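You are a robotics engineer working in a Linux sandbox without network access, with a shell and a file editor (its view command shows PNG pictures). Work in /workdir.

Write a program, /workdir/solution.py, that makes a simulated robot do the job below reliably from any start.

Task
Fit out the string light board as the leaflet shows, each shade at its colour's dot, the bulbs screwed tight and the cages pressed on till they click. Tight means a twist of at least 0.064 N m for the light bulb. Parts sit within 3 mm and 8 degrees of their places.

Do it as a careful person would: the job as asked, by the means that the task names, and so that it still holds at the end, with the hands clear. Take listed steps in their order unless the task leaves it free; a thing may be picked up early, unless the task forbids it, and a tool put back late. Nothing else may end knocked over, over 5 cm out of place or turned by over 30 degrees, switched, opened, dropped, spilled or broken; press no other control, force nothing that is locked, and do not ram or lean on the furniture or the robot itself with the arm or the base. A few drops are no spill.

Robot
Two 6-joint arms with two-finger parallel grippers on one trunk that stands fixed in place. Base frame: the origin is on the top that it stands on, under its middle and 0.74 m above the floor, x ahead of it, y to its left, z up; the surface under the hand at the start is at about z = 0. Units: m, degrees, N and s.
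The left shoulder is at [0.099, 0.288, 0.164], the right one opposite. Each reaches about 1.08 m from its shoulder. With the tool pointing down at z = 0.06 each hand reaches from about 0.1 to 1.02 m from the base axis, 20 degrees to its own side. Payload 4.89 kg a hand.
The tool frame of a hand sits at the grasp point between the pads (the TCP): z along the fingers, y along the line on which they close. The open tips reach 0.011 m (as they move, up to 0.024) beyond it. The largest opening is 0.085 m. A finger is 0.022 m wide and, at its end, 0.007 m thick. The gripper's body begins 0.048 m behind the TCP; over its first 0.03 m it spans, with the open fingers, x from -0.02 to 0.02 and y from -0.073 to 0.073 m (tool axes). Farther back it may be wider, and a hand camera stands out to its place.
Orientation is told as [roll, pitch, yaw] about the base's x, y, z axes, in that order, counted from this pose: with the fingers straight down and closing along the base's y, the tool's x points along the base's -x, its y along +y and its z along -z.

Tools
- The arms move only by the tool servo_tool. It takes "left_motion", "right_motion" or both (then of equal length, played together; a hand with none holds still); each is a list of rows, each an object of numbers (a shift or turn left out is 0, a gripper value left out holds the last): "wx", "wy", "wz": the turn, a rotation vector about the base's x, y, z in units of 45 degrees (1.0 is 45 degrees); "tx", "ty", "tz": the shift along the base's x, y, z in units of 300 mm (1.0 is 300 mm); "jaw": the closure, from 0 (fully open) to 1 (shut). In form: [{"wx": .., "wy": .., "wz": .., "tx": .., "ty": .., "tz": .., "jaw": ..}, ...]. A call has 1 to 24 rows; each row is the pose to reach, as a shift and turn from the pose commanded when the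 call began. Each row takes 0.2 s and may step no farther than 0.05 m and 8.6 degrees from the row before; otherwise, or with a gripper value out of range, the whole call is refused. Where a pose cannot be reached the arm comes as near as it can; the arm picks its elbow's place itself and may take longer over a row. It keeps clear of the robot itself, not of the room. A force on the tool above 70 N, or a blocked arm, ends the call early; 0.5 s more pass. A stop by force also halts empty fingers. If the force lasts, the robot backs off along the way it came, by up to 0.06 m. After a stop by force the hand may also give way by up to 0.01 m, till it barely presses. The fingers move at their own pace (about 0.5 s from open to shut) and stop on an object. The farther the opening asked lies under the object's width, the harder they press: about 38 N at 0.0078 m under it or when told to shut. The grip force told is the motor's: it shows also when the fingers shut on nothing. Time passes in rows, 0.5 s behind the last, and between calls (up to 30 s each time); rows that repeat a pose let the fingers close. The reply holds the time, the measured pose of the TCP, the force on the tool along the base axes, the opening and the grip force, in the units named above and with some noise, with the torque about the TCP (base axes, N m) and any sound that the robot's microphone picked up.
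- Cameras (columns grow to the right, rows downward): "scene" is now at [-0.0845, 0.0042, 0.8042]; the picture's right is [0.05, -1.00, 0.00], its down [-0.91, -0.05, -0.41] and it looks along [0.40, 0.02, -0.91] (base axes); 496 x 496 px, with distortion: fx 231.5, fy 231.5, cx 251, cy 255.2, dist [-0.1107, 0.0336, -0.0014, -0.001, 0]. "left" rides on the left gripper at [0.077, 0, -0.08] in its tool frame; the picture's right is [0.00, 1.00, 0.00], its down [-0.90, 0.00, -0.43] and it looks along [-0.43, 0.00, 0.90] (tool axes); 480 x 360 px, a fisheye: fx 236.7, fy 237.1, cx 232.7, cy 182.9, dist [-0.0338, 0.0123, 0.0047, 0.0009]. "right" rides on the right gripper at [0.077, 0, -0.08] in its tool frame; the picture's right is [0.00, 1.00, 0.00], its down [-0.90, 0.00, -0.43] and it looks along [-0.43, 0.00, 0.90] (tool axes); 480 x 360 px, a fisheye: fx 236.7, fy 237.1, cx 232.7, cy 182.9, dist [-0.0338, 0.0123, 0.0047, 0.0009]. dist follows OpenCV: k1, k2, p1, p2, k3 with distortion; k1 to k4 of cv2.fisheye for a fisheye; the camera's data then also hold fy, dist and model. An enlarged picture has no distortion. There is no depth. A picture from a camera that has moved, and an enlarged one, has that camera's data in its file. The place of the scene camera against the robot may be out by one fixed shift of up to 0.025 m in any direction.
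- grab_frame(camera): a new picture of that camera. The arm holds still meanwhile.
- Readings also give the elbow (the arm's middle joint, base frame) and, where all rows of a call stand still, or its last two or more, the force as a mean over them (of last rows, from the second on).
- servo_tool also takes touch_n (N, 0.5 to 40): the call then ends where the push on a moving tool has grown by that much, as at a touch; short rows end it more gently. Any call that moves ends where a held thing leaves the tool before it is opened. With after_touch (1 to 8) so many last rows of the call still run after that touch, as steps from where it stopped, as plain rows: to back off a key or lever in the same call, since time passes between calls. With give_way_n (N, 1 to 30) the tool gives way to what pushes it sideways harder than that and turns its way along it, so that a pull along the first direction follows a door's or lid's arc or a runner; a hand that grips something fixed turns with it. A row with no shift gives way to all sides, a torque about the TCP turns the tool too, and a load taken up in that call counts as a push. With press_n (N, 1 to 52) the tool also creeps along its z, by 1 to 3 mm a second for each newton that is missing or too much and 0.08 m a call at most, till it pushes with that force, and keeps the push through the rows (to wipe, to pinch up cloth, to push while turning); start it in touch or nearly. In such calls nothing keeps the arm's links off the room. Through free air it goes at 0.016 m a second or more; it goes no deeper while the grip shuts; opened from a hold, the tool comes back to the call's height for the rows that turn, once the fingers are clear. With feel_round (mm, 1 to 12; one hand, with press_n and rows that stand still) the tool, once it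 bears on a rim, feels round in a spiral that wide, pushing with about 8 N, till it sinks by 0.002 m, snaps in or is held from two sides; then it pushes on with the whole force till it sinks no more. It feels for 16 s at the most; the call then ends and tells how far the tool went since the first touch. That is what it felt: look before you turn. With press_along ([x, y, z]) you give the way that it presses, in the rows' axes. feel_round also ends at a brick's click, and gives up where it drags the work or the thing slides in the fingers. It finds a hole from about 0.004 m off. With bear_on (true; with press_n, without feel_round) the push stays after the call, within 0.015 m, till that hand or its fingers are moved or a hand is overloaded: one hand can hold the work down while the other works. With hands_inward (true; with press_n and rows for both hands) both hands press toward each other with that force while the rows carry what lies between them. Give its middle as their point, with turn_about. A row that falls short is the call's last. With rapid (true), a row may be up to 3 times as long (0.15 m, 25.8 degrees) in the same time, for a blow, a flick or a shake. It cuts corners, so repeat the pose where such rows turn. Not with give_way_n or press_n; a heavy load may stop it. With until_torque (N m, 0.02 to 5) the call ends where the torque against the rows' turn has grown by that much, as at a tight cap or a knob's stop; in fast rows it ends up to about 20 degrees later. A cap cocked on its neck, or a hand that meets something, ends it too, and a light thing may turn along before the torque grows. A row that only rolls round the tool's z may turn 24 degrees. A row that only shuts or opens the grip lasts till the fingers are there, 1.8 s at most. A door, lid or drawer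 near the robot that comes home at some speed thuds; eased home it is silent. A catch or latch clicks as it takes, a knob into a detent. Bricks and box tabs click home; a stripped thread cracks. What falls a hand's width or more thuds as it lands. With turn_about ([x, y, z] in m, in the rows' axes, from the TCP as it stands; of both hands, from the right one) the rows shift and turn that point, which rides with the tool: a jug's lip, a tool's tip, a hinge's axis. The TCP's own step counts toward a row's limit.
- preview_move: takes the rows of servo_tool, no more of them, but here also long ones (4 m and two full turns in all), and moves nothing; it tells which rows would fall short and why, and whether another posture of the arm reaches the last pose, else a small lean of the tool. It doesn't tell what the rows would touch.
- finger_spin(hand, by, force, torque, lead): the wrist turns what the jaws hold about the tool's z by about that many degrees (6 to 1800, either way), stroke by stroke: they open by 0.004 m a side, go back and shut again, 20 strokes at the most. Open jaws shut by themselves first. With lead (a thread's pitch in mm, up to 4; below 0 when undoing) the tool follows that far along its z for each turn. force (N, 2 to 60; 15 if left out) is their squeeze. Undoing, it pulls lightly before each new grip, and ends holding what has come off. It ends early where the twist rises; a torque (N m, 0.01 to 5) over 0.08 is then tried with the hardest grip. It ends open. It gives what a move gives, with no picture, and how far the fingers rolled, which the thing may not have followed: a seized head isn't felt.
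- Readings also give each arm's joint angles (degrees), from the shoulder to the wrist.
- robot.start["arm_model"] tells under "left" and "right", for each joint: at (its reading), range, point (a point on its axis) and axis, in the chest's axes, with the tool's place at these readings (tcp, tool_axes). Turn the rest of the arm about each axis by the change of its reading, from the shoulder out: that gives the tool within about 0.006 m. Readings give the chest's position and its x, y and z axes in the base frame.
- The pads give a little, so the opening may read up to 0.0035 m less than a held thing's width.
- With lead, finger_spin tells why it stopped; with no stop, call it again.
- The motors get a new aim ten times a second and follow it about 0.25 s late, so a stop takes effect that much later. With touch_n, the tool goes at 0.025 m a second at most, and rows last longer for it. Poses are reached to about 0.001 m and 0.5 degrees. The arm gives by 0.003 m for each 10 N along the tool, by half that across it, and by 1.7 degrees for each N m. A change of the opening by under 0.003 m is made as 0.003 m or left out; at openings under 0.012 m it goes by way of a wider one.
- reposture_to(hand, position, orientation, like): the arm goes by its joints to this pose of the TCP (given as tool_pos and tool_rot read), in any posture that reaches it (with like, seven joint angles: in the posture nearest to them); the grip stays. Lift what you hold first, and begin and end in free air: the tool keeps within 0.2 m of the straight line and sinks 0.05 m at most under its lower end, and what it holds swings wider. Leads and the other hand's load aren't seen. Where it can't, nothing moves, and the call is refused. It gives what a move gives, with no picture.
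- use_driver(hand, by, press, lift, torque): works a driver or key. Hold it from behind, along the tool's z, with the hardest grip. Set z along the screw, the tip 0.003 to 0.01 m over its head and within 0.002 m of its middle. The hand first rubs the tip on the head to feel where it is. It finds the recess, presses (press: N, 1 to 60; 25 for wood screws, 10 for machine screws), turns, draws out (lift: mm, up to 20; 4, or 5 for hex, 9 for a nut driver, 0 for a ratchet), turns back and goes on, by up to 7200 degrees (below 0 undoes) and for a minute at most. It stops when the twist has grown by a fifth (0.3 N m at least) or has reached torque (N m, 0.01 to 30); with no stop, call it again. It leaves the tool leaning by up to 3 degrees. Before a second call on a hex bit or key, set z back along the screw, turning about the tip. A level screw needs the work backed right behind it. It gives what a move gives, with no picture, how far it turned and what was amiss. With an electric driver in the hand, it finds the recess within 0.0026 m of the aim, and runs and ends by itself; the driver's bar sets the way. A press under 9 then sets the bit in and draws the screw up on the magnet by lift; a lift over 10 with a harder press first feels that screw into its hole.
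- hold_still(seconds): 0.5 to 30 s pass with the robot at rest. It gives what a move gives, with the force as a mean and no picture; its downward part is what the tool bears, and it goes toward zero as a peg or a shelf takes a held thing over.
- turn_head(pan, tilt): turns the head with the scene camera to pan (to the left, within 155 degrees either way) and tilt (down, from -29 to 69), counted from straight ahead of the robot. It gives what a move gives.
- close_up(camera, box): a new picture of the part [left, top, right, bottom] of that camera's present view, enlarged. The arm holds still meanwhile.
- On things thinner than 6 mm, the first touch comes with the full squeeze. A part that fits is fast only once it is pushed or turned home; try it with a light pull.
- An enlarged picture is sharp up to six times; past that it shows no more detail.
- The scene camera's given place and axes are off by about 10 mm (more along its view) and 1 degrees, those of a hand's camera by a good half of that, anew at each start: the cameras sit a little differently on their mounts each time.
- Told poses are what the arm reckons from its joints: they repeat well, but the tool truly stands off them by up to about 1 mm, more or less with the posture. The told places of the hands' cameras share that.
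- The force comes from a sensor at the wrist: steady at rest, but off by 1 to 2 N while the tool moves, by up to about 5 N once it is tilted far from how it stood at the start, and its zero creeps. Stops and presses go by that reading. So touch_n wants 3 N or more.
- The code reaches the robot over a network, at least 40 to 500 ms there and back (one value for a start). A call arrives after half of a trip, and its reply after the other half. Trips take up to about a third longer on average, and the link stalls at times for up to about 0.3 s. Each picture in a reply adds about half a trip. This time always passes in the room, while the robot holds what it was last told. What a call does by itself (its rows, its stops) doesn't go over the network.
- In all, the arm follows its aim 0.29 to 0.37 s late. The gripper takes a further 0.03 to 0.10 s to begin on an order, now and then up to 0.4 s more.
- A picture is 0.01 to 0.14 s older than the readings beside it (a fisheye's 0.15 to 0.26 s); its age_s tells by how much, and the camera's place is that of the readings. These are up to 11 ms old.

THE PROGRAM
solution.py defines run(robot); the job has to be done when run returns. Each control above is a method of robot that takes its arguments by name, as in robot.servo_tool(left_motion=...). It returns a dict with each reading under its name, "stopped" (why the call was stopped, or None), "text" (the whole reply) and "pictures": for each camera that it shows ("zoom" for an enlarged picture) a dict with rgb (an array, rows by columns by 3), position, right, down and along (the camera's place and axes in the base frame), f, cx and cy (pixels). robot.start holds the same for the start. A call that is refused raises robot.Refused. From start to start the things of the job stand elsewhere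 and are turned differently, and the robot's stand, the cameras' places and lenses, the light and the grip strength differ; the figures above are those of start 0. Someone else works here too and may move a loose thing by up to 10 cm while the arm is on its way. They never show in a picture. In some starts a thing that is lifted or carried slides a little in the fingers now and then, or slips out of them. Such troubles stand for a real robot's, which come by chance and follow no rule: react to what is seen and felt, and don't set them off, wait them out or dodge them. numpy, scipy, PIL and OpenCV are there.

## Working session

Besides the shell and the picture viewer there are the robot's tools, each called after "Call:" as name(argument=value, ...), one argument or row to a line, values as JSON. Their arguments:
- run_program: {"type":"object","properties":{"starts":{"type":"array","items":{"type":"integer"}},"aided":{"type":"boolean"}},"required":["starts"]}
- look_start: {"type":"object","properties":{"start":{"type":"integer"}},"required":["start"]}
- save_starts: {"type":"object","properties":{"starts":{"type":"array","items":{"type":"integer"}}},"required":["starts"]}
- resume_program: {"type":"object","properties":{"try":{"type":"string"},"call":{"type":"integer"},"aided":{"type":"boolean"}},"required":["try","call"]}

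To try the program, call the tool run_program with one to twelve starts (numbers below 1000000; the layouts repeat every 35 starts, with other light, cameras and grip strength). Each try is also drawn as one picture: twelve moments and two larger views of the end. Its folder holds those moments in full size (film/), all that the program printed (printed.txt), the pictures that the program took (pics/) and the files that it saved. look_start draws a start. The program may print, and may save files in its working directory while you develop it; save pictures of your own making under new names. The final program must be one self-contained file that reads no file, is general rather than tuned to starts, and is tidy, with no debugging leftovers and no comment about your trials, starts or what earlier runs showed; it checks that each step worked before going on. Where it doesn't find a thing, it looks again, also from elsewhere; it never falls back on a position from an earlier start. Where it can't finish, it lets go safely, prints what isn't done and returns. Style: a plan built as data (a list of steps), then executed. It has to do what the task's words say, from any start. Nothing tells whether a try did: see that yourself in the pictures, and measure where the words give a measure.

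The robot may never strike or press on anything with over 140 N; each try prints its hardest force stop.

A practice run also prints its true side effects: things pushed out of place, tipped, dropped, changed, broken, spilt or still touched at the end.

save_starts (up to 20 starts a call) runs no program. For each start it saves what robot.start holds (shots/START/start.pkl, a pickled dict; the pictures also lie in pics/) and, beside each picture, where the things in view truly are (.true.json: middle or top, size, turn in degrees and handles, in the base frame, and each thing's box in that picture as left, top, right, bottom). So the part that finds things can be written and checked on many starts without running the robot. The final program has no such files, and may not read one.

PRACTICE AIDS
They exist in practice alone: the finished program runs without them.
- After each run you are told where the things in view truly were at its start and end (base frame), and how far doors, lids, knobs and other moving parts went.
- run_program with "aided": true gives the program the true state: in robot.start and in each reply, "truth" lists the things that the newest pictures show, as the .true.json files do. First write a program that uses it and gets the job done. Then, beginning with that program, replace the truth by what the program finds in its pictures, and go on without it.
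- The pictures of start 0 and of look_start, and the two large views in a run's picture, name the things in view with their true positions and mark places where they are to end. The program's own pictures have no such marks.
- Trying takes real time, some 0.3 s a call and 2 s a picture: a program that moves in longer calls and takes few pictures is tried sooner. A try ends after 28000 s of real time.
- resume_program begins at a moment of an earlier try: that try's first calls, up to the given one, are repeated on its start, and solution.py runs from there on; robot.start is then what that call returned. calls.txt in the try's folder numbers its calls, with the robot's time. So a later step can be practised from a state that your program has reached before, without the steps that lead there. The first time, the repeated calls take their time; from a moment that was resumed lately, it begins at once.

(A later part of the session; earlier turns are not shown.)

```bash
cd /workdir && cat src/g_job.py
```

```text
# ---------------------------------------------------------------- the work

# Where the left hand looks from; the right one does the same, mirrored.
SURVEY = [hand_pose(*view) for view in (
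    ((0.32, 0.60, 0.32), 0, 25), ((0.42, 0.42, 0.34), 0, 15), ((0.52, 0.26, 0.36), 0, 15),
    ((0.42, 0.12, 0.34), 0, 15), ((0.28, 0.12, 0.28), 0, 25), ((0.33, 0.33, 0.28), 0, 30))]
FURTHER_SURVEY = [hand_pose(*view) for view in (
    ((0.48, 0.50, 0.32), 0, 0), ((0.38, 0.22, 0.24), -60, 20), ((0.36, 0.0, 0.24), -60, 20),
    ((0.20, 0.0, 0.24), -90, 20), ((0.20, -0.2, 0.28), -90, 0), ((0.24, 0.68, 0.28), 90, 20))]
CALIBRATION = [hand_pose((0, 0, 0.25)), shift(z=0.14) @ turn(x=25) @ hand_pose((0, 0, 0)),
               hand_pose((-0.04, 0, 0.14), 0, -25),
               *(hand_pose((-0.07, 0.04, 0.15), yaw) for yaw in (60, 0, -60, -120, -170))]

THREAD_LEAD = 0.003
FIRST_TURN = 150      # degrees by which a bulb is started in its thread
STROKE = 320          # degrees that the wrist turns with one grip
BINDING_TURN = 110    # degrees before its end from where a bulb is turned gently
TIGHT_TWIST = 0.10    # N m, well over the 0.064 asked for
ATTEMPTS = 8

Step = namedtuple("Step", "action shape socket")


class Job:
    """The steps of the work. Each raises Setback if it didn't work, and can then be run again."""

    def __init__(self, robot):
        self.rig, self.bench = Rig(robot), Bench()
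        self.hand = self.rig.hands[0]    # the hand at work
        self.pick = None                 # the way last chosen to take a part
        self.calibrated = set()
        self.begun = set()               # (shape, socket) for each part that has been brought to the board

    def move(self, hand, goal, opening=None):
        self.rig.travel(hand, goal, self.bench.solids(), opening)

    def make_way(self, hand, goal=None):
        """Has the other hand parked, and so that this one can get to the goal."""
        other, solids = self.rig.other(hand), self.bench.solids()
        for park in sorted(map(other.arm.sided, PARKS), key=lambda park: not near(park, other.aim, 0.01, 5)):
            if self.rig.route(other, park, solids) is not None and (
                    goal is None or self.rig.route(hand, goal, solids, other_pose=park) is not None):
                return self.move(other, park)
        raise Setback(f"the {other.name} arm can't make way")

    # ------------------------------------------------ looking

    def look_from(self, hand, poses):
        """Whole views from those of the poses that the hand can get to."""
        self.make_way(hand)
        self.hand, views = hand, []
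        for pose in poses:
            if self.rig.route(hand, pose, self.bench.solids(), gripper_balls(FULL_OPENING)) is not None:
                self.move(hand, pose, FULL_OPENING)
                views.append(self.rig.picture(hand))
        return views

    def look_round(self, poses):
        hands = (self.hand, self.rig.other(self.hand))
        return [view for hand in hands for view in self.look_from(hand, map(hand.arm.sided, poses))]

    def survey(self):
        """Finds everything on the table afresh; looks from other places too if something is missing."""
        bench = self.bench
        views = self.look_round(SURVEY)
        try:
            bench.find_fixtures(views)
        except Setback:
            bench.find_fixtures(self.look_round(FURTHER_SURVEY))
        for hand in (self.hand, self.rig.other(self.hand)):
            if hand not in self.calibrated:
                self.calibrate(hand)
        bench.find_loose(views, anyhow=False)
        if bench.not_there[1:] or any(map(bench.missing, STOCK)):
            bench.find_loose(views + self.look_round(FURTHER_SURVEY), anyhow=True)

    def calibrate(self, hand):
        board = self.bench.board
        views = self.look_from(hand, [board @ hand.arm.sided(pose) for pose in CALIBRATION])
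        agreed = 0
        if len(views) > 5:
            board, _ = calibrate(views, [match([view], BOARD_BLOTS[1:], [board], 0.016, (0.06, 0.18), 0.0015)[0][1]
                                         for view in views])
            board, agreed = calibrate(views, [board] * len(views))
        if agreed < 0.55:
            hand.camera.correction = np.eye(4)
            raise Setback(f"the {hand.name} camera's views of the dots don't agree")
        self.bench.board = board
        self.calibrated.add(hand)

    def sight_part(self, hand, part):
        """A close look at a loose part and its neighbours."""
        reach = (part.shape.size + 0.02) * np.concatenate([np.eye(3), -np.eye(3)])
        view = self.rig.picture(hand, part.pose[:3, 3] + reach)
        pose = locate(view, part.shape, part.pose)
        if pose is None:
            self.bench.not_there.append(part)
            self.bench.stale = True
            raise Setback(f"the {part.shape.kind} is not where it was seen")
        part.pose = pose
        self.bench.tray = fit_tray([view], self.bench.tray, 0.004)
        for other in self.bench.loose:
            if other is not part and near(other.pose, pose, 0.1, np.inf):
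                seen, support = fit([view], other.shape.outline, other.pose, (0.005, 0.005, 0.001, 1, 1, 8))
                other.pose = seen if support > 1.3 * other.shape.plain else other.pose

    def sight_socket(self, hand, socket, points):
        """A close-up of the points and the dots round a socket, from which the board's pose is renewed."""
        bench, middle = self.bench, np.clip(socket, 1, 3)
        dots = box_corners((DOT_X - 0.012,), SOCKET_Y[[middle - 1, middle + 1]] + (0.012, -0.012), (DOT_Z,))
        view = self.rig.picture(hand, np.concatenate([carry(bench.board, dots), points]))
        board, support = fit_board([view], bench.board)
        if support < 0.45:
            bench.stale = True
            self.move(hand, bench.board @ hand_pose((0, 0, 0.26)))
            whole = self.rig.picture(hand)
            bench.find_board([whole])
            bench.board = fit_board([whole], bench.board)[0]
            raise Setback("the board is not where it was seen")
        bench.board = board
        return view

    def sight_load(self, hand, view):
        """Renews where the held part is in the fingers: it may have slid down, or else swung between them.

        Held from its top, it is midway between the fingers; the camera's place is trimmed till it shows so.
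        """
        shape = LOOK_IN_FINGERS.get(hand.load, hand.load)
        taken, middle, support = hand.pose @ hand.grasp, shift(*hand.grasp[:3, 3]), 0
        if fit_to_place(hand):
            guesses = [shift(z=-slid) @ taken for slid in np.arange(0, 0.45 * shape.half_length + 0.002, 0.003)]
            pose, support = best_fit([view], shape, guesses, (0.002, 0.002, 0.003, 0.3, 0.3, 0.3))
            if support > 1.2 * shape.plain:
                hand.camera.correction = shift(-carry(inverse(hand.pose), pose[:3, 3])[1]) @ hand.camera.correction
        if support < shape.plain and not shape.flat:
            guesses = [hand.pose @ shift(z=slid) @ middle @ turn(y=swung) @ inverse(middle) @ hand.grasp
                       for swung in (0, 12, -12, 24, -24) for slid in (0, 0.005)]
            pose, support = best_fit([view], shape, guesses, (0.002, 0.002, 0.002, 1.5, 8, 1.5), hand.pose[:3, :3])
        if support < shape.plain:
            self.put_down(hand)
            raise Setback("the part is not in the fingers as it was taken")
        hand.grasp = centred(inverse(hand.pose) @ pose)

    def inspect(self, step, height):
        """A close-up of the place over the step's socket where its part is to be."""
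        hand, bench, shape = self.hand, self.bench, step.shape
        above = bench.seat(step.socket, SEAT_HEIGHT[shape.kind] + shape.half_length) @ hand_pose((0, 0, 0.05))
        self.make_way(hand, above)
        self.move(hand, above)
        return self.sight_socket(hand, step.socket, carry(bench.seat(step.socket, height), shape.balls[:, :3] * 1.5))

    def sits(self, step, view, height, leeway):
        """Whether the view shows the step's part upright on its socket, at this height or within the leeway of it."""
        guesses = [self.bench.seat(step.socket, height + high) for high in (0, 2 * leeway / 3, -2 * leeway / 3)]
        pose, support = best_fit([view], step.shape, guesses, (0.0015, 0.0015, 0.003, 1, 1, 1))
        return support > 1.3 * step.shape.plain and abs(pose[2, 3] - height) < leeway

    def perched(self, step, view):
        """The pose of the step's part if the view shows it on the socket in any way at all, else None."""
        shape, seat = step.shape, self.bench.seat(step.socket, SEAT_HEIGHT[step.shape.kind])
        guesses = [seat @ shift(z=high) @ turn(*tilt) for high in (0, 0.008, 0.016)
                   for tilt in ((0, 0), (0, 30), (0, -30), (25, 0), (-25, 0))]
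        pose, support = best_fit([view], shape, guesses, (0.0015, 0.0015, 0.006, 8, 8, 8))
        tinted = likeness(shape.colour, view.colours(carry(seat, circle(0.8 * shape.radius, 0.008))[None])).mean()
        return pose if support > 0.8 * shape.plain or (shape.flat and tinted > 0.25) else None

    def take_stock(self, step):
        """Notes whether the step's part is fitted, lies loose on its socket or isn't there; rights a cocked ring."""
        bench, key, height = self.bench, (step.shape, step.socket), SEAT_HEIGHT[step.shape.kind]
        for _ in range(4):
            view = self.inspect(step, height)
            seated = self.sits(step, view, *SEATED[step.shape.kind])
            pose = None if seated else self.perched(step, view)
            if pose is None or step.shape is not RING:
                break
            self.seat_ring(step, high_side(view, bench.seat(step.socket, COCKED_HEIGHT)))
        else:
            raise Setback("the ring hangs on the neck")
        bench.loose = [part for part in bench.loose if bench.socket_under(part) != step.socket]
        height = bench.fitted.pop(key, height)
        if seated:
            bench.fitted[key] = height
        elif pose is not None:
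            bench.loose.append(Part(step.shape, pose))
        else:
            bench.stale |= bench.missing(step.shape) > 0
        return seated

    # ------------------------------------------------ handling

    def close_on(self, hand, shape, hold, tool):
        """Goes in to a grasp and closes the fingers; lets go again if they don't find the part's width."""
        rig, opening = self.rig, hand.opening
        rig.slide(hand, tool @ shift(z=-min(HOVER, np.linalg.norm(hand.aim[:3, 3] - tool[:3, 3]))))
        if rig.slide(hand, tool, 0.045, touch_n=6):
            if not near(hand.pose, tool, 0.004, 5):
                raise Setback("the fingers met something on the way in")
            rig.slide(hand, hand.aim @ shift(z=tip_reach(opening) - tip_reach(hold.closed) - 0.0015))
        rig.grip(hand, hold.closed)
        found = hand.squeeze < 12 if shape is RING else -0.005 < hand.width - hold.width < 0.003
        if not (hand.holds() and found):
            rig.grip(hand, opening)
            raise Setback(f"the fingers didn't find the {shape.kind}")

    def fetch(self, step):
        """Takes a loose part for the step and lifts it: the one that lies on its socket, if any does."""
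        rig, bench, shape = self.rig, self.bench, step.shape
        if bench.stale or not bench.loose_parts(shape):
            self.survey()
        parts = bench.loose_parts(shape)
        if not parts:
            raise Setback(f"no {shape.kind} is to be seen")
        parts = [part for part in parts if bench.socket_under(part) == step.socket] or parts
        pick = self.pick = choose_pick(rig, bench, parts, rig.hands)
        hand = self.hand = pick.hand
        for _ in range(4):
            self.move(rig.other(hand), pick.park)
            self.move(hand, pick.tool @ shift(z=-HOVER), pick.opening)
            self.sight_part(hand, pick.part)
            pick = self.pick = choose_pick(rig, bench, [pick.part], [hand])
            if near(hand.aim, pick.tool @ shift(z=-HOVER), 0.012, 16) and near(rig.other(hand).aim, pick.park, 0.01, 5):
                break
        else:
            raise Setback(f"the {shape.kind} seems to lie differently at each look")
        if pick.gap < -0.007:
            raise Setback(f"no room for the fingers round the {shape.kind}")
        rig.follow(hand, [hand.aim], pick.opening)
        self.close_on(hand, shape, pick.hold, pick.tool)
        hand.load, hand.grasp = shape, centred(inverse(hand.pose) @ pick.part.pose)
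        rig.slide(hand, hand.aim @ shift(z=-0.045), 0.015)
        bench.loose.remove(pick.part)
        if pick.hold.cost >= MAKESHIFT or (shape is RING and pick.part.pose[2, 3] > RING.half_length + 0.001):
            self.put_down(hand)
            raise Setback(f"the {shape.kind} had to be moved to where it can be taken well")

    def hand_over(self):
        """Passes the part to the other hand, which takes it from the top; stops short if it has shifted meanwhile."""
        rig, giver, taker = self.rig, self.hand, self.rig.other(self.hand)
        shape, hold = giver.load, HOLDS[giver.load.kind][0]
        self.make_way(giver)
        offer, take = choose_offer(rig, self.bench, giver, hold.width + 0.018)
        self.move(giver, offer)
        self.sight_load(giver, rig.picture(giver, carry(giver.pose @ giver.grasp, shape.balls[:, :3] * 1.6)))
        part = giver.pose @ giver.grasp
        tool = frame(part[:3, 3], part[:3, 2], -take[:3, 0]) @ inverse(hold.grasp)
        if near(tool, take, 0.007, 8):
            rig.travel(taker, tool @ shift(z=-HOVER), self.bench.solids() + [shape.solid(part)], hold.width + 0.018)
            self.close_on(taker, shape, hold, tool)
            taker.load, taker.grasp, self.hand = shape, centred(inverse(taker.pose) @ part), taker
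            self.let_go(giver, 0.06)

    def let_go(self, hand, back=0.03):
        hand.load = None
        self.rig.grip(hand, min(hand.width + 0.014, FULL_OPENING))
        self.rig.slide(hand, hand.aim @ shift(z=-back), 0.02)

    def put_down(self, hand):
        """Sets what the hand may hold on a free spot of the table."""
        rig, bench = self.rig, self.bench
        if hand.holds():
            self.make_way(hand)
            tool = choose_spot(rig, bench, hand)
            self.move(hand, shift(z=0.04) @ tool)
            rig.slide(hand, tool, 0.045, touch_n=4)
            bench.loose.append(Part(hand.load, hand.pose @ hand.grasp))
        else:
            bench.stale = True
        self.let_go(hand)

    def over_socket(self, step, height):
        """The pose of the hand that holds its part upright over the socket at this height."""
        grasp = self.hand.grasp
        return self.bench.seat(step.socket, height) @ inverse(frame(grasp[:3, 3], grasp[:3, 2], (-1, 0, 0)))

    # ------------------------------------------------ the steps

    def put_on(self, step):
        """Puts a part on its socket, unless it is seen to be there; a bulb is also started in its thread."""
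        rig, shape = self.rig, step.shape
        if self.hand.load is None:
            if (shape, step.socket) in self.begun and self.take_stock(step):
                return
            self.fetch(step)
        self.begun.add((shape, step.socket))
        self.line_up(step)
        hand, rig.heard = self.hand, ""
        if shape is not RING:    # squashed by the fingers, a ring fits over the neck only as they open
            self.lower(hand, step)
        if shape is BULB:
            self.start_thread(hand, step)
        self.let_go(hand)
        if not self.take_stock(step):
            raise Setback(f"the {shape.kind} doesn't sit on its socket")

    def line_up(self, step):
        """Brings the held part upright over its socket, just clear of it, by what the camera shows of both."""
        shape = step.shape
        entry = ENTRY_HEIGHT[shape.kind] + shape.half_length
        for _ in range(6):
            if not fit_to_place(self.hand):
                self.hand_over()
                continue
            hand, above = self.hand, self.over_socket(step, entry + 0.008)
            self.make_way(hand, above)
            self.move(hand, above)
            points = carry(hand.pose @ hand.grasp, shape.balls[:, :3] * 1.6)
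            view = self.sight_socket(hand, step.socket, points)
            self.sight_load(hand, view)
            self.bench.board = fit_board([view], self.bench.board)[0]
            if fit_to_place(hand) and near(hand.pose, self.over_socket(step, entry + 0.008), 0.005, 4):
                return self.rig.home_in(hand, self.over_socket(step, entry + 0.001))
        raise Setback(f"the {shape.kind} doesn't stay put in the fingers")

    def lower(self, hand, step):
        """Lowers the part till it bears on its seat, feeling round for the way in if it catches."""
        def too_high():
            return (hand.pose @ hand.grasp)[2, 3] > height + 0.0025

        height = SEAT_HEIGHT[step.shape.kind]
        if not self.rig.slide(hand, self.over_socket(step, height - 0.007), 0.045, touch_n=4):
            raise Setback(f"the {step.shape.kind} met no seat")
        if too_high():
            self.rig.feel_round(hand)
        if too_high():
            raise Setback(f"the {step.shape.kind} caught on the way down")

    def seat_ring(self, step, high):
        """Levels a ring that hangs on the neck with its high side at this heading, then presses it down."""
        rig, bench = self.rig, self.bench

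        def edge_at(out, facing):
            """The shut fingers lean to the high side, with their low edge just over the neck, so far out."""
            edge = bench.seat(step.socket, ENTRY_HEIGHT["ring"] + 0.002)[:3, 3] + out * heading(high)
            return hand_pose(edge, high + 90 - 90 * facing, 25 * facing) @ shift(0.011 * facing, 0, -tip_reach(0))

        def tips_at(height, turned):
            return hand_pose(bench.seat(step.socket, height + tip_reach(0.027))[:3, 3], (high + turned + 90) % 180 - 90)

        def ease(way):
            hand, facing = way
            park = rig.other(hand).arm.sided(PARKS[0])
            body = rig.clearance(hand, approach(edge_at(0, facing), 0.025), [], gripper_balls(0), park)[1].min()
            return min(body, BODY_MARGIN) + 0.002 * (hand is self.hand) + 0.001 * facing * heading(high)[0]

        hand, facing = max(((hand, facing) for hand in rig.hands for facing in (1, -1)), key=ease)
        if hand is not self.hand:
            self.hand = hand
            self.inspect(step, COCKED_HEIGHT)
        self.make_way(hand, edge_at(-0.004, facing) @ shift(z=-0.025))
        self.move(hand, edge_at(-0.004, facing) @ shift(z=-0.025), 0.002)
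        rig.home_in(hand, edge_at(-0.004, facing) @ shift(z=-0.014))
        if not rig.slide(hand, edge_at(-0.004, facing), 0.002, touch_n=4):
            rig.slide(hand, edge_at(0.009, facing), 0.001, touch_n=8)
        rig.slide(hand, hand.aim @ shift(z=-0.022))
        for turned in (90, 0, 45, -45):
            self.move(hand, tips_at(0.08, turned), 0.027)
            rig.slide(hand, tips_at(0.054, turned), 0.002, touch_n=10)
            stuck = hand.pose[2, 3] > tips_at(0.0555, turned)[2, 3]
            rig.slide(hand, tips_at(0.08, turned), opening=0.05)
            if not stuck:
                return

    def start_thread(self, hand, step):
        """Turns the bulb a first bit about the socket's own axis."""
        axis = self.bench.seat(step.socket, 0)
        angles = np.arange(7.5, min(hand.arm.clockwise_room(hand.aim), FIRST_TURN), 7.5)
        screws = [axis @ turn(z=-angle) @ shift(z=-THREAD_LEAD * angle / 360) @ inverse(axis) for angle in angles]
        hand.load = None    # from here on it is not to be pulled at
        self.rig.follow(hand, [screw @ hand.aim for screw in screws], until_torque=0.08)
        if hand.holds() and (hand.pose @ hand.grasp)[2, 3] > SEAT_HEIGHT["bulb"] + 0.0025:
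            hand.load = BULB
            raise Setback("the bulb didn't take the thread")

    def tighten(self, step):
        """Screws a started bulb in, stroke by stroke, till the twist shows it tight."""
        self.put_on(step)
        rig, hand, bench, hold, key = self.rig, self.hand, self.bench, HOLDS["bulb"][0], (BULB, step.socket)
        bench.fitted[key] = min(bench.fitted[key], SEAT_HEIGHT["bulb"] - THREAD_LEAD * FIRST_TURN / 360)

        def wound_back():
            tool = bench.seat(step.socket, max(bench.fitted[key], TIGHT_HEIGHT)) @ inverse(hold.grasp)
            return tool @ turn(z=hand.arm.clockwise_room(tool) - STROKE)

        self.move(hand, wound_back() @ shift(z=-0.05), hold.width + 0.012)
        slack = rig.mean_twist(hand)
        for _ in range(6):
            self.close_on(hand, BULB, hold, wound_back())
            if self.stroke(hand, key, slack):
                break
            rig.grip(hand, hold.width + 0.012)
            rig.roll(hand, hand.arm.clockwise_room(hand.aim) - STROKE)
        else:
            raise Setback("the bulb turns without getting tight")
        self.let_go(hand)
        if not self.sits(step, self.inspect(step, TIGHT_HEIGHT), TIGHT_HEIGHT, 0.002):
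            raise Setback("the bulb is tight, but not down in its socket")
        bench.fitted[key] = TIGHT_HEIGHT

    def stroke(self, hand, key, slack):
        """Turns the held bulb till it is tight or the wrist is at its end, gently where it may bind."""
        rig, fitted, binds = self.rig, self.bench.fitted, False
        while (room := hand.arm.clockwise_room(hand.aim)) > 6:
            free = (fitted[key] - TIGHT_HEIGHT) / THREAD_LEAD * 360 - BINDING_TURN
            if binds:
                rig.roll(hand, 4)
                if hand.twist - slack > TIGHT_TWIST - 0.01 and rig.mean_twist(hand) - slack > TIGHT_TWIST:
                    return True
                binds = hand.twist - slack > 0.025
            else:
                degrees, pace = (min(free, room), 23) if free > 20 else (room, 6)
                binds = rig.roll(hand, degrees, pace, THREAD_LEAD, until_torque=0.06)
            fitted[key] -= THREAD_LEAD * (room - hand.arm.clockwise_room(hand.aim)) / 360
        return False

    def press(self, step):
        """Presses a cage home with the tips of the shut fingers."""
        self.put_on(step)
        rig, hand = self.rig, self.hand
        top = self.bench.seat(step.socket, SEAT_HEIGHT["cage"] + CAGE.half_length) @ hand_pose((0, 0, tip_reach(0)))
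        for force in (20, 30):
            self.move(hand, top @ shift(z=-0.018), 0.002)
            rig.slide(hand, top @ shift(z=-0.003))
            rig.slide(hand, top @ shift(z=0.016), 0.002, touch_n=force)
            rig.slide(hand, top @ shift(z=-0.018), rest=1)
            if "snap" in rig.heard or "click" in rig.heard:
                return
        raise Setback("the cage didn't click")

    # ------------------------------------------------ running a plan

    def rise(self):
        for hand in self.rig.hands:
            self.rig.slide(hand, raised(hand.aim, 0.36), 0.045)

    def recover(self, afresh):
        """After a setback: frees the hands that hold nothing and draws them back; afresh also puts a load down,
        parks both hands, changes hands, and looks round if anything is in doubt.
        """
        if self.pick:
            self.bench.mishaps.append(self.pick.tool)
        for hand in (self.rig.other(self.hand), self.hand):
            if hand.load is not None and not hand.holds():
                self.bench.stale |= self.bench.missing(hand.load) > 0
                hand.load = None
            if hand.load is None and hand.holds():
                self.rig.grip(hand, min(hand.width + 0.014, FULL_OPENING))
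            if hand.aim[2, 3] < 0.24:
                with suppress(Setback):
                    self.rig.slide(hand, hand.aim @ shift(z=-0.05), rest=2)
        if afresh:
            self.stand_clear()
            self.hand = self.rig.other(self.hand)
            if self.bench.stale:
                self.survey()

    def attempt(self, action, *arguments):
        """Runs an action, and again after each setback; tells whether it worked in the end."""
        for count in range(ATTEMPTS):
            try:
                if count:
                    self.recover(afresh=count % 2 == 0)
                action(self, *arguments)
                return True
            except Setback as setback:
                print(f"{action.__name__}: {setback}")
        return False

    def stand_clear(self):
        if self.hand.load is not None:
            self.put_down(self.hand)
        for hand in (self.hand, self.rig.other(self.hand)):
            self.make_way(hand)


PLAN = (
    [Step(Job.put_on, RING, socket) for socket in range(5)]
    + [Step(Job.put_on, SHADES[colour], socket) for socket, colour in enumerate(COLOURS)]
    + [Step(action, BULB, socket) for socket in range(5) for action in (Job.put_on, Job.tighten)]
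    + [Step(action, CAGE, socket) for socket in range(5) for action in (Job.put_on, Job.press)]
)


def run(robot):
    job = Job(robot)
    ready = job.attempt(Job.rise) and job.attempt(Job.survey)
    undone = []
    for step in PLAN:
        if not ready or any(step.socket == earlier.socket for earlier in undone):
            undone.append(step)
        elif not job.attempt(step.action, step):
            undone.append(step)
            job.attempt(Job.stand_clear)
    job.attempt(Job.stand_clear)
    for step in undone:
        print(f"Not done: {step.action.__name__} the {step.shape.kind} at the {COLOURS[step.socket]} dot")
    if not undone:
        print("The board is fitted out.")
```

```bash
cd /workdir && cat src/d_find.py; cat dev/harness.py
```

```text
# ---------------------------------------------------------------- finding things

TABLE_CENTRE, TABLE_HALF = (0.33, 0.0), (0.34, 0.72)
COLOURLESS = ("metal", "white")    # any edge passes for theirs, so they count less in telling a part


def shadow(points, eye, height):
    """Where the rays from the eye through the points meet a level plane."""
    drop = np.maximum(eye[2] - points[:, 2:], 0.02)
    return eye[:2] + (points[:, :2] - eye[:2]) * (eye[2] - height) / drop


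def stencil(blot, pose, eye, height, half, pixel):
    """A blot's silhouette on the plane around the pose: positive inside, negative on a band around it."""
    steps = np.round(np.asarray(half) / pixel).astype(int)

    def fill(points):
        corners = (shadow(carry(pose, points), eye, height) - pose[:2, 3]) / pixel + steps
        mask = np.zeros(2 * steps[::-1] + 1, np.uint8)
        return cv2.fillConvexPoly(mask, cv2.convexHull(np.round(16 * corners).astype(np.int32)), 1, shift=4)

    inside = fill(blot.points)
    around = cv2.dilate(inside, cv2.getStructuringElement(cv2.MORPH_ELLIPSE, (7, 7)))
    if blot.holes:
        inside -= np.minimum.reduce([inside] + [fill(hole) for hole in blot.holes])
    around -= inside
    return (blot.weight * (inside / max(inside.sum(), 1) - around / max(around.sum(), 1))).astype(np.float32)


def match(views, blots, poses, reach, half, pixel):
    """Shifts each pose over the table by up to the reach; gives the best shift of each as (score, pose), best first."""
    centre, height = poses[0][:2, 3], np.mean(carry(poses[0], blots[0].points)[:, 2].clip(0, 0.04))
    half = np.round(np.broadcast_to(half, 2) / pixel) * pixel
    reach = np.round(np.broadcast_to(reach, 2) / pixel) * pixel
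    points = grid(centre, half + reach, pixel, height)
    scores, weights = [0.0] * len(poses), [0.0] * len(poses)
    for view in views:
        seen, rgb = view.sees(points).astype(np.float32), view.colours(points)
        for blot in blots:
            like = likeness(blot.colour, rgb).astype(np.float32)
            if blot.colour == "black":    # a cage's windows count as part of it
                like = (like + cv2.morphologyEx(like, cv2.MORPH_CLOSE, np.ones((7, 7)))) / 2
            evidence = (like - 0.5) * seen
            for k, pose in enumerate(poses):
                mask = stencil(blot, pose, view.origin, height, half, pixel)
                scores[k] = scores[k] + cv2.matchTemplate(evidence, mask, cv2.TM_CCORR)
                weights[k] = weights[k] + (cv2.matchTemplate(seen, np.abs(mask), cv2.TM_CCORR) / 2
                                           if seen.min() == 0 else blot.weight)
    found = []
    for pose, score, weight in zip(poses, scores, weights):
        _, best, _, at = cv2.minMaxLoc((score / np.maximum(weight, 0.8 + 0.3 * (len(views) - 1))).astype(np.float32))
        found.append((best, shift(*(np.array(at) * pixel - reach)) @ pose))
    return sorted(found, key=lambda item: -item[0])


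def find_flat(views, blots, half, centre=TABLE_CENTRE, reach=(0.3, 0.45), pixel=0.004):
    """The best place of the board, the tray or the leaflet, which all stand across the table."""
    poses = [shift(*centre) @ turn(z=yaw) for yaw in range(-24, 25, 4)]
    pose = match(views, blots, poses, reach, half, pixel)[0][1]
    return match(views, blots, [pose @ turn(z=yaw) for yaw in np.arange(-3, 3.1)], 0.012, half, pixel * 0.6)[0]


def edge_offsets(view, points, normals, colours, reach):
    """How far outside each point, along its normal, a patch of its colour ends; and how plain that edge is."""
    pixel = view.pixel_size(points)[:, None]
    count = int(2 * max(reach / np.median(pixel), 2)) + 6
    offsets = np.arange(-count, count + 1) * pixel / 2
    rgb = view.colours(points[:, None] + offsets[..., None] * normals[:, None])
    like = np.zeros(offsets.shape)
    for colour in set(colours):
        like[colours == colour] = likeness(colour, rgb[colours == colour])
    change = np.linalg.norm(rgb[:, 8:-4] - rgb[:, 4:-8], axis=-1)
    inside, outside = np.maximum(like[:, :-12], like[:, 2:-10]), np.minimum(like[:, 12:], like[:, 10:-2])
    plain = np.where(np.isin(colours, COLOURLESS)[:, None], 0.3, np.clip(inside - outside, 0, 1) + 0.1 * inside)
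    offsets = offsets[:, 6:-6]
    strength = change * plain * np.exp(-0.5 * (offsets / np.maximum(reach, 2 * pixel)) ** 2)
    rows, peak = np.arange(len(points)), strength.argmax(axis=1)
    near = np.abs(np.arange(offsets.shape[1]) - peak[:, None]) <= 3
    top = np.maximum(change - 0.75 * change[rows, peak][:, None], 0) * near + 1e-9 * near
    return dot(top, offsets) / top.sum(axis=1), np.minimum(change[rows, peak] * plain[rows, peak] / 0.06, 1)


def robust_step(jacobian, offsets, weights, scale, prior_rows, prior_offsets):
    """The least-squares step that heeds the prior and gives little weight to offsets far beyond the scale."""
    step = np.zeros(jacobian.shape[1])
    for _ in range(6):
        trust = weights / (1 + ((offsets - jacobian @ step) / scale) ** 2) ** 2 / (3 * scale) ** 2
        step = np.linalg.solve((jacobian.T * trust) @ jacobian + prior_rows.T @ prior_rows,
                               (jacobian.T * trust) @ offsets + prior_rows.T @ prior_offsets)
    return step


def nudged(pose, step):
    """The pose shifted, and turned about its own origin, by a step in base axes."""
    moved = turn(*np.degrees(step[3:6])) @ pose
    moved[:3, 3] = pose[:3, 3] + step[:3]
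    return moved


def fit(views, outline, pose, spread, axes=np.eye(3), reach=0.005):
    """Moves a pose till its outline lies on the edges in the views; gives it with the share of edges found.

    spread: how far it may shift along (m) and turn about (degrees) each of the axes.
    """
    first, support = pose, 0.0
    prior = np.kron(np.eye(2), axes.T) / np.r_[spread[:3], np.radians(spread[3:])][:, None]
    for share in (1, 0.7, 0.45, 0.3, 0.2, 0.2):
        rows = []
        for view in views:
            points, normals, colours = outline(carry(inverse(pose), view.origin))
            points, normals = carry(pose, points), normals @ pose[:3, :3].T
            seen = view.sees(points)
            if seen.sum() > 5:
                points, normals = points[seen], normals[seen]
                rows.append(np.column_stack([
                    normals, np.cross(points - pose[:3, 3], normals),
                    *edge_offsets(view, points, normals, colours[seen], share * reach),
                    view.pixel_size(points), np.where(np.isin(colours[seen], COLOURLESS), 0.3, 1)]))
        if not rows:
            return first, 0.0
        rows = np.concatenate(rows)
        scale = np.maximum(0.5 * share * reach, 0.6 * rows[:, 8])
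        so_far = np.r_[pose[:3, 3] - first[:3, 3], np.radians(turn_between(first, pose))]
        step = robust_step(rows[:, :6], rows[:, 6], rows[:, 7], scale, prior, -prior @ so_far)
        close = np.abs(rows[:, 6] - rows[:, :6] @ step) < np.maximum(0.0007, rows[:, 8])
        pose, support = nudged(pose, step), np.sum(rows[:, 7] * rows[:, 9] * close) / max(rows[:, 9].sum(), 30)
    return pose, support


def by_support(fitted):
    return fitted[1]


def by_credit(fitted):
    """A fit's support, less a little if it has the part upside down."""
    pose, support = fitted
    return support - 0.05 * (pose[2, 2] < -0.7)


def best_fit(views, shape, guesses, spread, axes=np.eye(3)):
    """The fit of a part that finds the most edges, from the guesses tried in turn till one is beyond doubt."""
    best = guesses[0], 0.0
    for guess in guesses:
        best = max(best, fit(views, shape.outline, guess, spread, axes), key=by_support)
        if best[1] > min(1.7 * shape.plain, 0.85):
            break
    return best


def dot_outline(eye):
    """The rims of the board's five dots."""
    spokes = np.tile(circle(1, 0, 28), (5, 1))
    points = np.repeat([(DOT_X, y, DOT_Z) for y in SOCKET_Y], 28, axis=0) + DOT_RADIUS * spokes
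    normals = unit(np.cross(np.cross(UP, spokes), points - eye))
    return points, normals * np.sign(dot(normals, spokes))[:, None], np.repeat(COLOURS, 28)


def tray_outline(eye):
    """The edges of the tray between a face that looks to the eye and one that doesn't."""
    half, middle, edges = np.array(TRAY.half), TRAY.pose[:3, 3], []
    for along, a, b in (np.roll(np.eye(3), k, axis=0) for k in range(3)):
        for one, two in ((a, b), (a, -b), (-a, b), (-a, -b)):
            centre = middle + half * (one + two)
            if dot(eye - centre, one) * dot(eye - centre, two) < 0:
                edges += [(centre + k * along, along, one + two) for k in np.arange(-half @ along, half @ along, 0.002)]
    points, tangents, outward = np.swapaxes(edges, 0, 1)
    normals = unit(np.cross(tangents, points - eye))
    return points, normals * np.sign(dot(normals, outward))[:, None], np.full(len(points), "wood")


def fit_board(views, pose, reach=0.005):
    level = frame((*pose[:2, 3], 0), UP, pose[:3, 0])
    return fit(views, dot_outline, level, (0.02, 0.02, 0.0003, 0.01, 0.01, 5), reach=reach)


def fit_tray(views, pose, reach):
    """The tray's pose as the views show it, if they show enough of it."""
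    seen, support = fit(views, tray_outline, pose, (reach, reach, 0.0001, 0.01, 0.01, 2), reach=reach)
    return seen if support > 0.4 else pose


def calibrate(views, boards):
    """Corrects a camera's place on its hand from views of the board, each with a rough pose of the board in it.

    Gives the board's pose and the share of the dots' edges that agree with it.
    """
    camera, board = views[0].camera, boards[0]
    sightings = [dot_sightings(view, fit_board([view], rough)[0]) for view, rough in zip(views, boards)]

    def errors(step):
        camera.correction = nudged(np.eye(4), step[:6])
        pose = nudged(board, np.r_[step[6:8], 0, 0, 0, step[8]])
        off = [dot(carry(inverse(view.pose) @ pose, rims), planes) for view, (rims, planes) in zip(views, sightings)]
        return np.concatenate(off + [step[:6] * (0.02, 0.02, 0.02, 0.01, 0.01, 0.01)])

    step = least_squares(errors, np.zeros(9), x_scale=0.01, loss="soft_l1", f_scale=0.001).x
    step = least_squares(errors, step, x_scale=0.01, loss="cauchy", f_scale=0.0003).x
    agreed = np.sum(np.abs(errors(step)) < 0.0007) / max(len(errors(step)), 200)
    return nudged(board, np.r_[step[6:8], 0, 0, 0, step[8]]), agreed


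def dot_sightings(view, board):
    """The rim points of the dots that the view shows plainly, each with the camera-frame plane it was seen in."""
    back = inverse(view.pose)
    rims, normals, colours = dot_outline(carry(inverse(board), view.origin))
    points, normals = carry(board, rims), normals @ board[:3, :3].T
    offsets, weights = edge_offsets(view, points, normals, colours, 0.002)
    good = view.sees(points) & (weights > 0.5)
    good &= np.repeat(good.reshape(5, -1).mean(axis=1) > 0.6, len(good) // 5)
    rays = unit(carry(back, points + offsets[:, None] * normals))
    normals = normals @ back[:3, :3].T
    return rims[good], unit(normals - dot(normals, rays)[:, None] * rays)[good]


def resting_poses(shape, centre, anyhow=False):
    """The ways a part usually rests at a place on the table; with anyhow, also on top of things and leaning."""
    def lying(tilt, height, step=15):
        return [frame((*centre[:2], height), (turn(z=yaw) @ turn(y=tilt))[:3, 2]) for yaw in range(0, 360, step)]

    upright = shape.half_length + (0.007 if shape is BULB else 0)
    poses = [shift(*centre[:2], upright)] + ([] if shape.flat else lying(90, shape.radius))
    if shape is BULB or anyhow:
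        foot = shape.half_length, shape.radius * (0.3 if shape is BULB else 1), 0
        for tilt in (25, 45, 68, 90) if shape.flat else (45,):
            poses += lying(tilt, dot(heading(tilt), foot), 30)
    if anyhow:
        poses += [shift(*centre[:2], shape.half_length + 0.02)] + lying(90, shape.radius + 0.015, 30)
        poses += [frame((*centre[:2], shape.half_length), -UP)]
    return poses


def match_resting(views, shape, centre, anyhow, reach):
    return match(views, shape.blots, resting_poses(shape, centre, anyhow), reach, 1.6 * shape.size + 0.012, 0.002)


def locate(view, shape, pose):
    """The exact pose of a part that is about at this pose, or None if the view doesn't show it there."""
    spread = (0.008, 0.008, 0.004, 12, 12, 12)
    for anyhow in (False, True):
        likely = [guess for _, guess in match_resting([view], shape, pose[:3, 3], anyhow, 0.032)]
        found, support = best_fit([view], shape, [pose] + likely[:4 if anyhow else 2], spread)
        end_for_end = [guess for guess in likely if dot(guess[:3, 2], found[:3, 2]) < -0.9][:2]
        if shape is not RING:
            other = best_fit([view], shape, end_for_end + [found @ turn(x=180)], spread)
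            found, support = max((found, support), other, key=by_credit)
        if support > shape.plain:
            return settled(view, shape, found)
    return None


def settled(view, shape, pose):
    """A pose that is nearly one of rest on the table is fitted again as just that."""
    if shape is RING and pose[2, 2] < 0:
        pose = pose @ turn(x=180)
    standing = resting_poses(shape, pose[:3, 3])[0]
    for rest in (standing, frame((*pose[:2, 3], shape.radius), pose[:3, 2] * (1, 1, 0))):
        if abs(rest[2, 3] - pose[2, 3]) < 0.0035 and angle_between(rest[:3, 2], pose[:3, 2]) < 7:
            return fit([view], shape.outline, rest, (0.005, 0.005, 0.0001, 0.1, 0.1, 8), reach=0.003)[0]
    return pose


def high_side(view, middle):
    """The heading of the high side of a ring that hangs cocked about this pose."""
    guesses = [middle @ turn(z=high) @ shift(-0.0035) @ turn(y=-31) for high in range(0, 360, 30)]
    pose, _ = max((fit([view], RING.outline, guess, (0.001, 0.001, 0.001, 4, 4, 4)) for guess in guesses),
                  key=by_support)
    return np.degrees(np.arctan2(-pose[1, 2], -pose[0, 2]))


def best_views(views, point, count=3):
    """The views that look most steeply at the point and see all round it."""
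    around = point + circle(0.025, 0, 8)
    useful = [view for view in views if view.sees(around).sum() >= 6]
    return sorted(useful, key=lambda view: angle_between(view.origin - point, UP))[:count]


def plan_map(views, colour, points, steepness=6):
    """The likeness to a colour on a grid, as a mean over the views that see each point, the steep ones foremost."""
    total, weight = 0.0, 1e-6
    for view in views:
        steep = unit(view.origin - points)[..., 2] ** steepness * view.sees(points)
        total, weight = total + steep * likeness(colour, view.colours(points)), weight + steep
    return (total / weight).astype(np.float32)


def find_parts(views, shape, ignore, anyhow):
    """The poses that parts of a shape may have as (score, pose); none inside the solids to be ignored."""
    pixel = 0.003
    points = grid(TABLE_CENTRE, TABLE_HALF, pixel, 0.8 * shape.half_length)
    width = int(1.7 * shape.radius / pixel) | 1
    blobs = cv2.blur(plan_map(views, shape.colour, points), (width, width))
    blobs[distances(points, ignore) < 0] = 0
    found = []
    for _ in range(30):
        _, best, _, (column, row) = cv2.minMaxLoc(blobs)
        if best < (0.12 if shape is RING else 0.25):
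            break
        seed = points[row, column]
        cv2.circle(blobs, (column, row), int((shape.radius + 0.008) / pixel), 0, -1)
        steep = best_views(views, seed)
        if steep:
            found += match_resting(steep, shape, seed, anyhow, 0.024)
    return [(score, pose) for score, pose in found if score > 0.15 and distances(pose[:3, 3], ignore) > 0]


def find_clutter(views, known):
    """Boxes round whatever else stands on the table."""
    pixel, height = 0.004, 0.07
    points = grid(TABLE_CENTRE, TABLE_HALF, pixel, 0.008)
    like = plan_map(views, "anything", points, 2)
    glare = np.minimum(cv2.morphologyEx(like, cv2.MORPH_OPEN, np.ones((13, 13))), 0.5)
    taken = (like > 0.5 + 0.7 * glare) & (distances(points, known) > 0.02)
    taken = cv2.morphologyEx(taken.astype(np.uint8), cv2.MORPH_OPEN, np.ones((3, 3)))
    boxes = []
    for contour in cv2.findContours(taken, cv2.RETR_EXTERNAL, cv2.CHAIN_APPROX_SIMPLE)[0]:
        middle, size, yaw = cv2.minAreaRect(contour)
        pose = shift(*(points[0, 0, :2] + pixel * np.array(middle)), height / 2) @ turn(z=yaw)
        boxes.append(Solid(pose, (*(pixel * np.array(size) / 2), height / 2), pixel))
    return boxes




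# ================= development harness (not part of the program) =================
import pickle as _pk, io as _io, base64 as _b64, time as _tm, os as _os, traceback as _tb
RESUME = None
_LOG = open("log.txt", "w")
_S = dict(n=0, t=0.0, truth=[], pics=0, meta=[], depth=0, job=None, last=None)
_NAMES = {RING: "ring", LOOK_IN_FINGERS[RING]: "heldring", LOOK_IN_FINGERS[BULB]: "heldbulb", BULB: "bulb", CAGE: "cage", **{v: k for k, v in SHADES.items()}}
_os.makedirs("ov", exist_ok=True)
def _f(a, k=1000, d=1): return "(" + ",".join(f"{x*k:.{d}f}" for x in np.ravel(a)) + ")"
def log(*a): print(f"{_S['n']:4d} {_S['t']:6.1f} " + "  " * _S["depth"], *a, file=_LOG, flush=True)
MAX_SETBACKS, MAX_T = 14, 3600
class _Abort(Exception): pass
class _Spy:
    def __init__(s, robot): s.r, s.start, s.Refused = robot, robot.start, robot.Refused
    def __getattr__(s, name):
        f = getattr(s.r, name)
        def g(**kw):
            try: rep = f(**kw)
            except s.Refused as e:
                log("REFUSED", name, e); raise
            _S["n"] += 1; _S["t"] = rep.get("t", _S["t"])
            if rep.get("pictures"):
                _S["pics"] += 1; _S["truth"] = rep.get("truth") or []
            for h in ("left", "right"):
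                rows = kw.get(h + "_motion")
                if rows and name == "servo_tool":
                    o = {k: v for k, v in kw.items() if "motion" not in k}
                    log(f". {h[0].upper()} {len(rows or [])}r", _f(rep[h + "_tool_pos"]), _f(rep[h + "_tool_rot"], 1, 0), f"w{rep[h+'_grip_width']*1e3:.1f} g{rep[h+'_gripper_force']:.1f}",
                        "F" + _f(rep[h + "_wrist_force"], 1), f"Tz{rep[h+'_wrist_torque'][2]:.3f}", o or "", (rep["stopped"] or "")[:70], rep.get("heard") or "")
            if kw.get("feel_round"): log("FEEL", rep["text"][-330:].replace("\n", " | "))
            if name == "hold_still": log(". still", *[f"{h[0]}:Tz{rep[h+'_wrist_torque'][2]:.3f} Fz{rep[h+'_wrist_force'][2]:.1f}" for h in ("left", "right")], rep.get("heard") or "")
            return rep
        return g
def _truth_near(kind, p):
    key = {"ring": "ring", "shade": "shade", "bulb": "bulb", "cage": "cage", "board": "board"}[kind]
    c = [t for t in _S["truth"] if key in t["name"] and "centre" in t]
    if not c: return ""
    t = min(c, key=lambda t: np.linalg.norm(np.array(t["centre"]) - p))
    return f"err{_f(p - np.array(t['centre']))} tilt{t.get('tilt', 0)} yaw{t.get('yaw', 0)}"
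def _overlay(view, pts, tag):
    im = view.picture["rgb"].copy()
    for P, col in pts:
        P = P[view.sees(P)]
        if len(P):
            u, v = project(view.picture, carry(inverse(view.pose), P))
            for a, b in zip(u, v): cv2.circle(im, (int(a * 16), int(b * 16)), 13, col, -1, cv2.LINE_AA, 4)
    cv2.putText(im, f"{_S['n']} {tag}", (4, 18), 0, 0.55, (255, 255, 255), 2); cv2.putText(im, f"{_S['n']} {tag}", (4, 18), 0, 0.55, (0, 0, 0), 1)
    cv2.imwrite(f"ov/{_S['n']:04d}_{tag.split()[0]}.jpg", im[..., ::-1], [1, 85])
def _outl(view, shape, pose): return carry(pose, shape.outline(carry(inverse(pose), view.origin))[0])
def _wrap(cls, name, show=lambda *a, **k: "", after=None):
    if not hasattr(cls, name): return
    f = getattr(cls, name)
    def g(self, *a, **k):
        log(name, show(self, *a, **k)); _S["depth"] += 1; t0 = _tm.process_time()
        try: r = f(self, *a, **k)
        except Setback as e:
            if not getattr(e, "seen", 0):
                log("SETBACK", e); e.seen = 1; _S["setbacks"] = _S.get("setbacks", 0) + 1
                if _S["setbacks"] > MAX_SETBACKS or _S["t"] > MAX_T: raise _Abort()
            raise
        finally: _S["depth"] -= 1
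        if after: after(self, r, *a, **k)
        return r
    g.__name__ = name; setattr(cls, name, g)
_pic = Rig.picture
def _picture(self, hand, points=None):
    v = _pic(self, hand, points); _S["last"] = v
    _S["meta"].append(dict(n=_S["n"], k=_S["pics"], hand=hand.name, tool=v.tool, blockers=v.blockers.astype(np.float32), correction=hand.camera.correction, width=hand.width,
                           truth=_S["truth"], picture={k: x for k, x in v.picture.items() if k != "rgb"}))
    return v
Rig.picture = _picture
_bf = best_fit
def best_fit(views, shape, guesses, *a, **k):
    r = _bf(views, shape, guesses, *a, **k)
    log(f"fit {shape.kind} sup{r[1]:.2f} at{_f(r[0][:3,3])} tilt{angle_between(r[0][:3,2], UP):.1f} moved{_f(r[0][:3,3]-guesses[0][:3,3])}", _truth_near(shape.kind, r[0][:3, 3]))
    _S["meta"][-1].setdefault("fits", []).append((_NAMES[shape], guesses[0], r))
    _overlay(views[0], [(_outl(views[0], shape, r[0]), (0, 255, 255))], f"{shape.kind} {r[1]:.2f}")
    return r
_fb = fit_board
def fit_board(views, pose, *a, **k):
    r = _fb(views, pose, *a, **k)
    if _S["job"] and len(_S["job"].calibrated) == 2:
        log(f"fit board sup{r[1]:.2f} moved{_f(r[0][:2,3]-pose[:2,3])} {turn_between(pose, r[0])[2]:.2f}deg")
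        _S["meta"][-1]["board"] = (pose, r)
    return r
_cal = calibrate
def calibrate(views, boards):
    r = _cal(views, boards); c = views[0].camera.correction
    log(f"cal n{len(views)} agreed{r[1]:.2f} board{_f(r[0][:2,3])} corr{_f(c[:3,3])}{_f(turn_between(np.eye(4), c), 1, 2)}"); return r
_cp = choose_pick
def choose_pick(*a, **k):
    t0 = _tm.process_time(); p = _cp(*a, **k)
    log(f"pick {p.hand.name} part{_f(p.part.pose[:3,3], d=0)} tilt{angle_between(p.tool[:3,2], -UP):.0f} gap{p.gap*1e3:.1f} open{p.opening*1e3:.0f} cost{p.hold.cost} cpu{_tm.process_time()-t0:.1f}"); return p
def _after_survey(self, r, *a, **k):
    b = self.bench
    log("missing", [b.missing(x) for x in STOCK], "clutter", len(b.clutter))
    for p in b.loose: log("  loose", _NAMES[p.shape], _f(p.pose[:3, 3], d=0), f"tilt{angle_between(p.pose[:3,2], UP):.0f}")
def _after_load(self, r, hand, *a, **k): log("grasp", _f(hand.grasp[:3, 3]), _f(hand.grasp[:3, 2], 1, 3), hand.name, "corr", _f(hand.camera.correction[:3, 3]))
_st = lambda self, step, *a, **k: f"{_NAMES[step.shape]} {step.socket}"
_wrap(Job, "survey", after=_after_survey); _wrap(Job, "sight_load", after=_after_load)
for _n in ("calibrate", "fetch", "hand_over", "put_down", "recover", "close_on", "let_go", "stand_clear", "sight_part", "start_thread", "review", "settle", "lower", "line_up", "stroke", "inspect"): _wrap(Job, _n)
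_wrap(Job, "seat_ring", lambda self, step, high: f"high {high:.0f}")
_wrap(Rig, "home_in", lambda self, hand, goal: _f(goal[:3, 3]))
_wrap(Job, "sits", _st, lambda self, r, *a, **k: log("->", r)); _wrap(Job, "perched", _st, lambda self, r, *a, **k: log("->", r is not None))
for _n in {s.action.__name__ for s in PLAN}: _wrap(Job, _n, _st)
PLAN = [s._replace(action=getattr(Job, s.action.__name__)) for s in PLAN]
class _P(_pk.Pickler):
    def persistent_id(s, o):
        if isinstance(o, Shape): return ("shape", _NAMES[o])
        if isinstance(o, _Spy): return ("robot",)
        if isinstance(o, type) and o in (Job, Rig, Hand, Arm, Camera, Bench, Part, Solid, Step, Pick, Hold): return ("cls", o.__name__)
        if callable(o) and getattr(Job, getattr(o, "__name__", ""), None) is o: return ("act", o.__name__)
        if isinstance(o, np.ndarray) and o.dtype == np.uint8 and o.ndim == 3: return ("img", o.shape)
class _U(_pk.Unpickler):
    def persistent_load(s, i):
        return ({v: k for k, v in _NAMES.items()}[i[1]] if i[0] == "shape" else _S["spy"] if i[0] == "robot" else globals()[i[1]] if i[0] == "cls"
                else getattr(Job, i[1]) if i[0] == "act" else np.zeros(i[1], np.uint8))
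_att = Job.attempt
_STATES = {}
def _attempt(self, action, *a):
    _S["job"] = self
    if a and a[0] in PLAN:
        k = PLAN.index(a[0])
        if RESUME and k < RESUME[0] or k >= STOP_AT or a[0].socket not in ONLY: return True
        if k not in _STATES:
            b = _io.BytesIO(); _P(b).dump(self); _STATES[k] = (_S["n"], b.getvalue())
        log(f"=== step {k}")
    elif RESUME and action.__name__ in ("rise", "survey"): return True
    return _att(self, action, *a)
Job.attempt = _attempt
STOP_AT, ONLY = 99, range(5)
_run = run
def run(robot):
    spy = _S["spy"] = _Spy(robot); t0 = _tm.process_time()
    if RESUME:
        _S["n"] = RESUME[1]; job = _U(_io.BytesIO(_b64.b64decode(RESUME[2]))).load()
        job.begun = {(s.shape, s.socket) if isinstance(s, Step) else s for s in job.begun}
        job.__dict__.setdefault("pick", None); job.bench.__dict__.setdefault("mishaps", [])
        def init(self, robot): self.__dict__.update(job.__dict__)
        Job.__init__ = init
    try: _run(spy)
    except _Abort: print("ABORTED")
    except Exception:
        log(_tb.format_exc()); raise
    finally:
        _pk.dump(dict(meta=_S["meta"], states=_STATES), open("meta.pkl", "wb"))
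        print(f"calls {_S['n']} t {_S['t']:.0f} pics {_S['pics']} cpu {_tm.process_time()-t0:.0f}")
```

Call:
look_start(
  start=64,
)

```text
t: 0.0
left_tool_pos: [0.3853, -0.051, 0.333]
left_tool_rot: [0.0, 0.0, 0.0]
left_wrist_force: [0.0, 0.0, 0.0]
left_wrist_torque: [0.0, 0.0, 0.0]
left_grip_width: 0.0851
left_gripper_force: 0.1
left_joint angles: [41.8, 8.7, 0.0, 82.7, 91.4, 90.0, 41.8]
left_elbow: [0.103, 0.3719, 0.5842]
right_tool_pos: [0.3491, -0.9028, 0.3289]
right_tool_rot: [0.0, 0.0, 0.0]
right_wrist_force: [0.0, 0.0, 0.0]
right_wrist_torque: [0.0, 0.0, 0.0]
right_grip_width: 0.0851
right_gripper_force: 0.0
right_joint angles: [-72.8, 7.4, 0.0, 84.7, 92.1, 90.0, -72.8]
right_elbow: [0.0831, -0.4699, 0.5861]
chest position: [0.0, -0.0, 0.164]
chest axes: [[1.0, -0.0002, 0.0], [0.0002, 1.0, 0.0], [0.0, 0.0, 1.0]]
head pan, tilt: [-39.8, 62.6]
pictures: runs/044_start64/pics/000_scene.png, runs/044_start64/pics/000_right.png, runs/044_start64/pics/000_left.png
```

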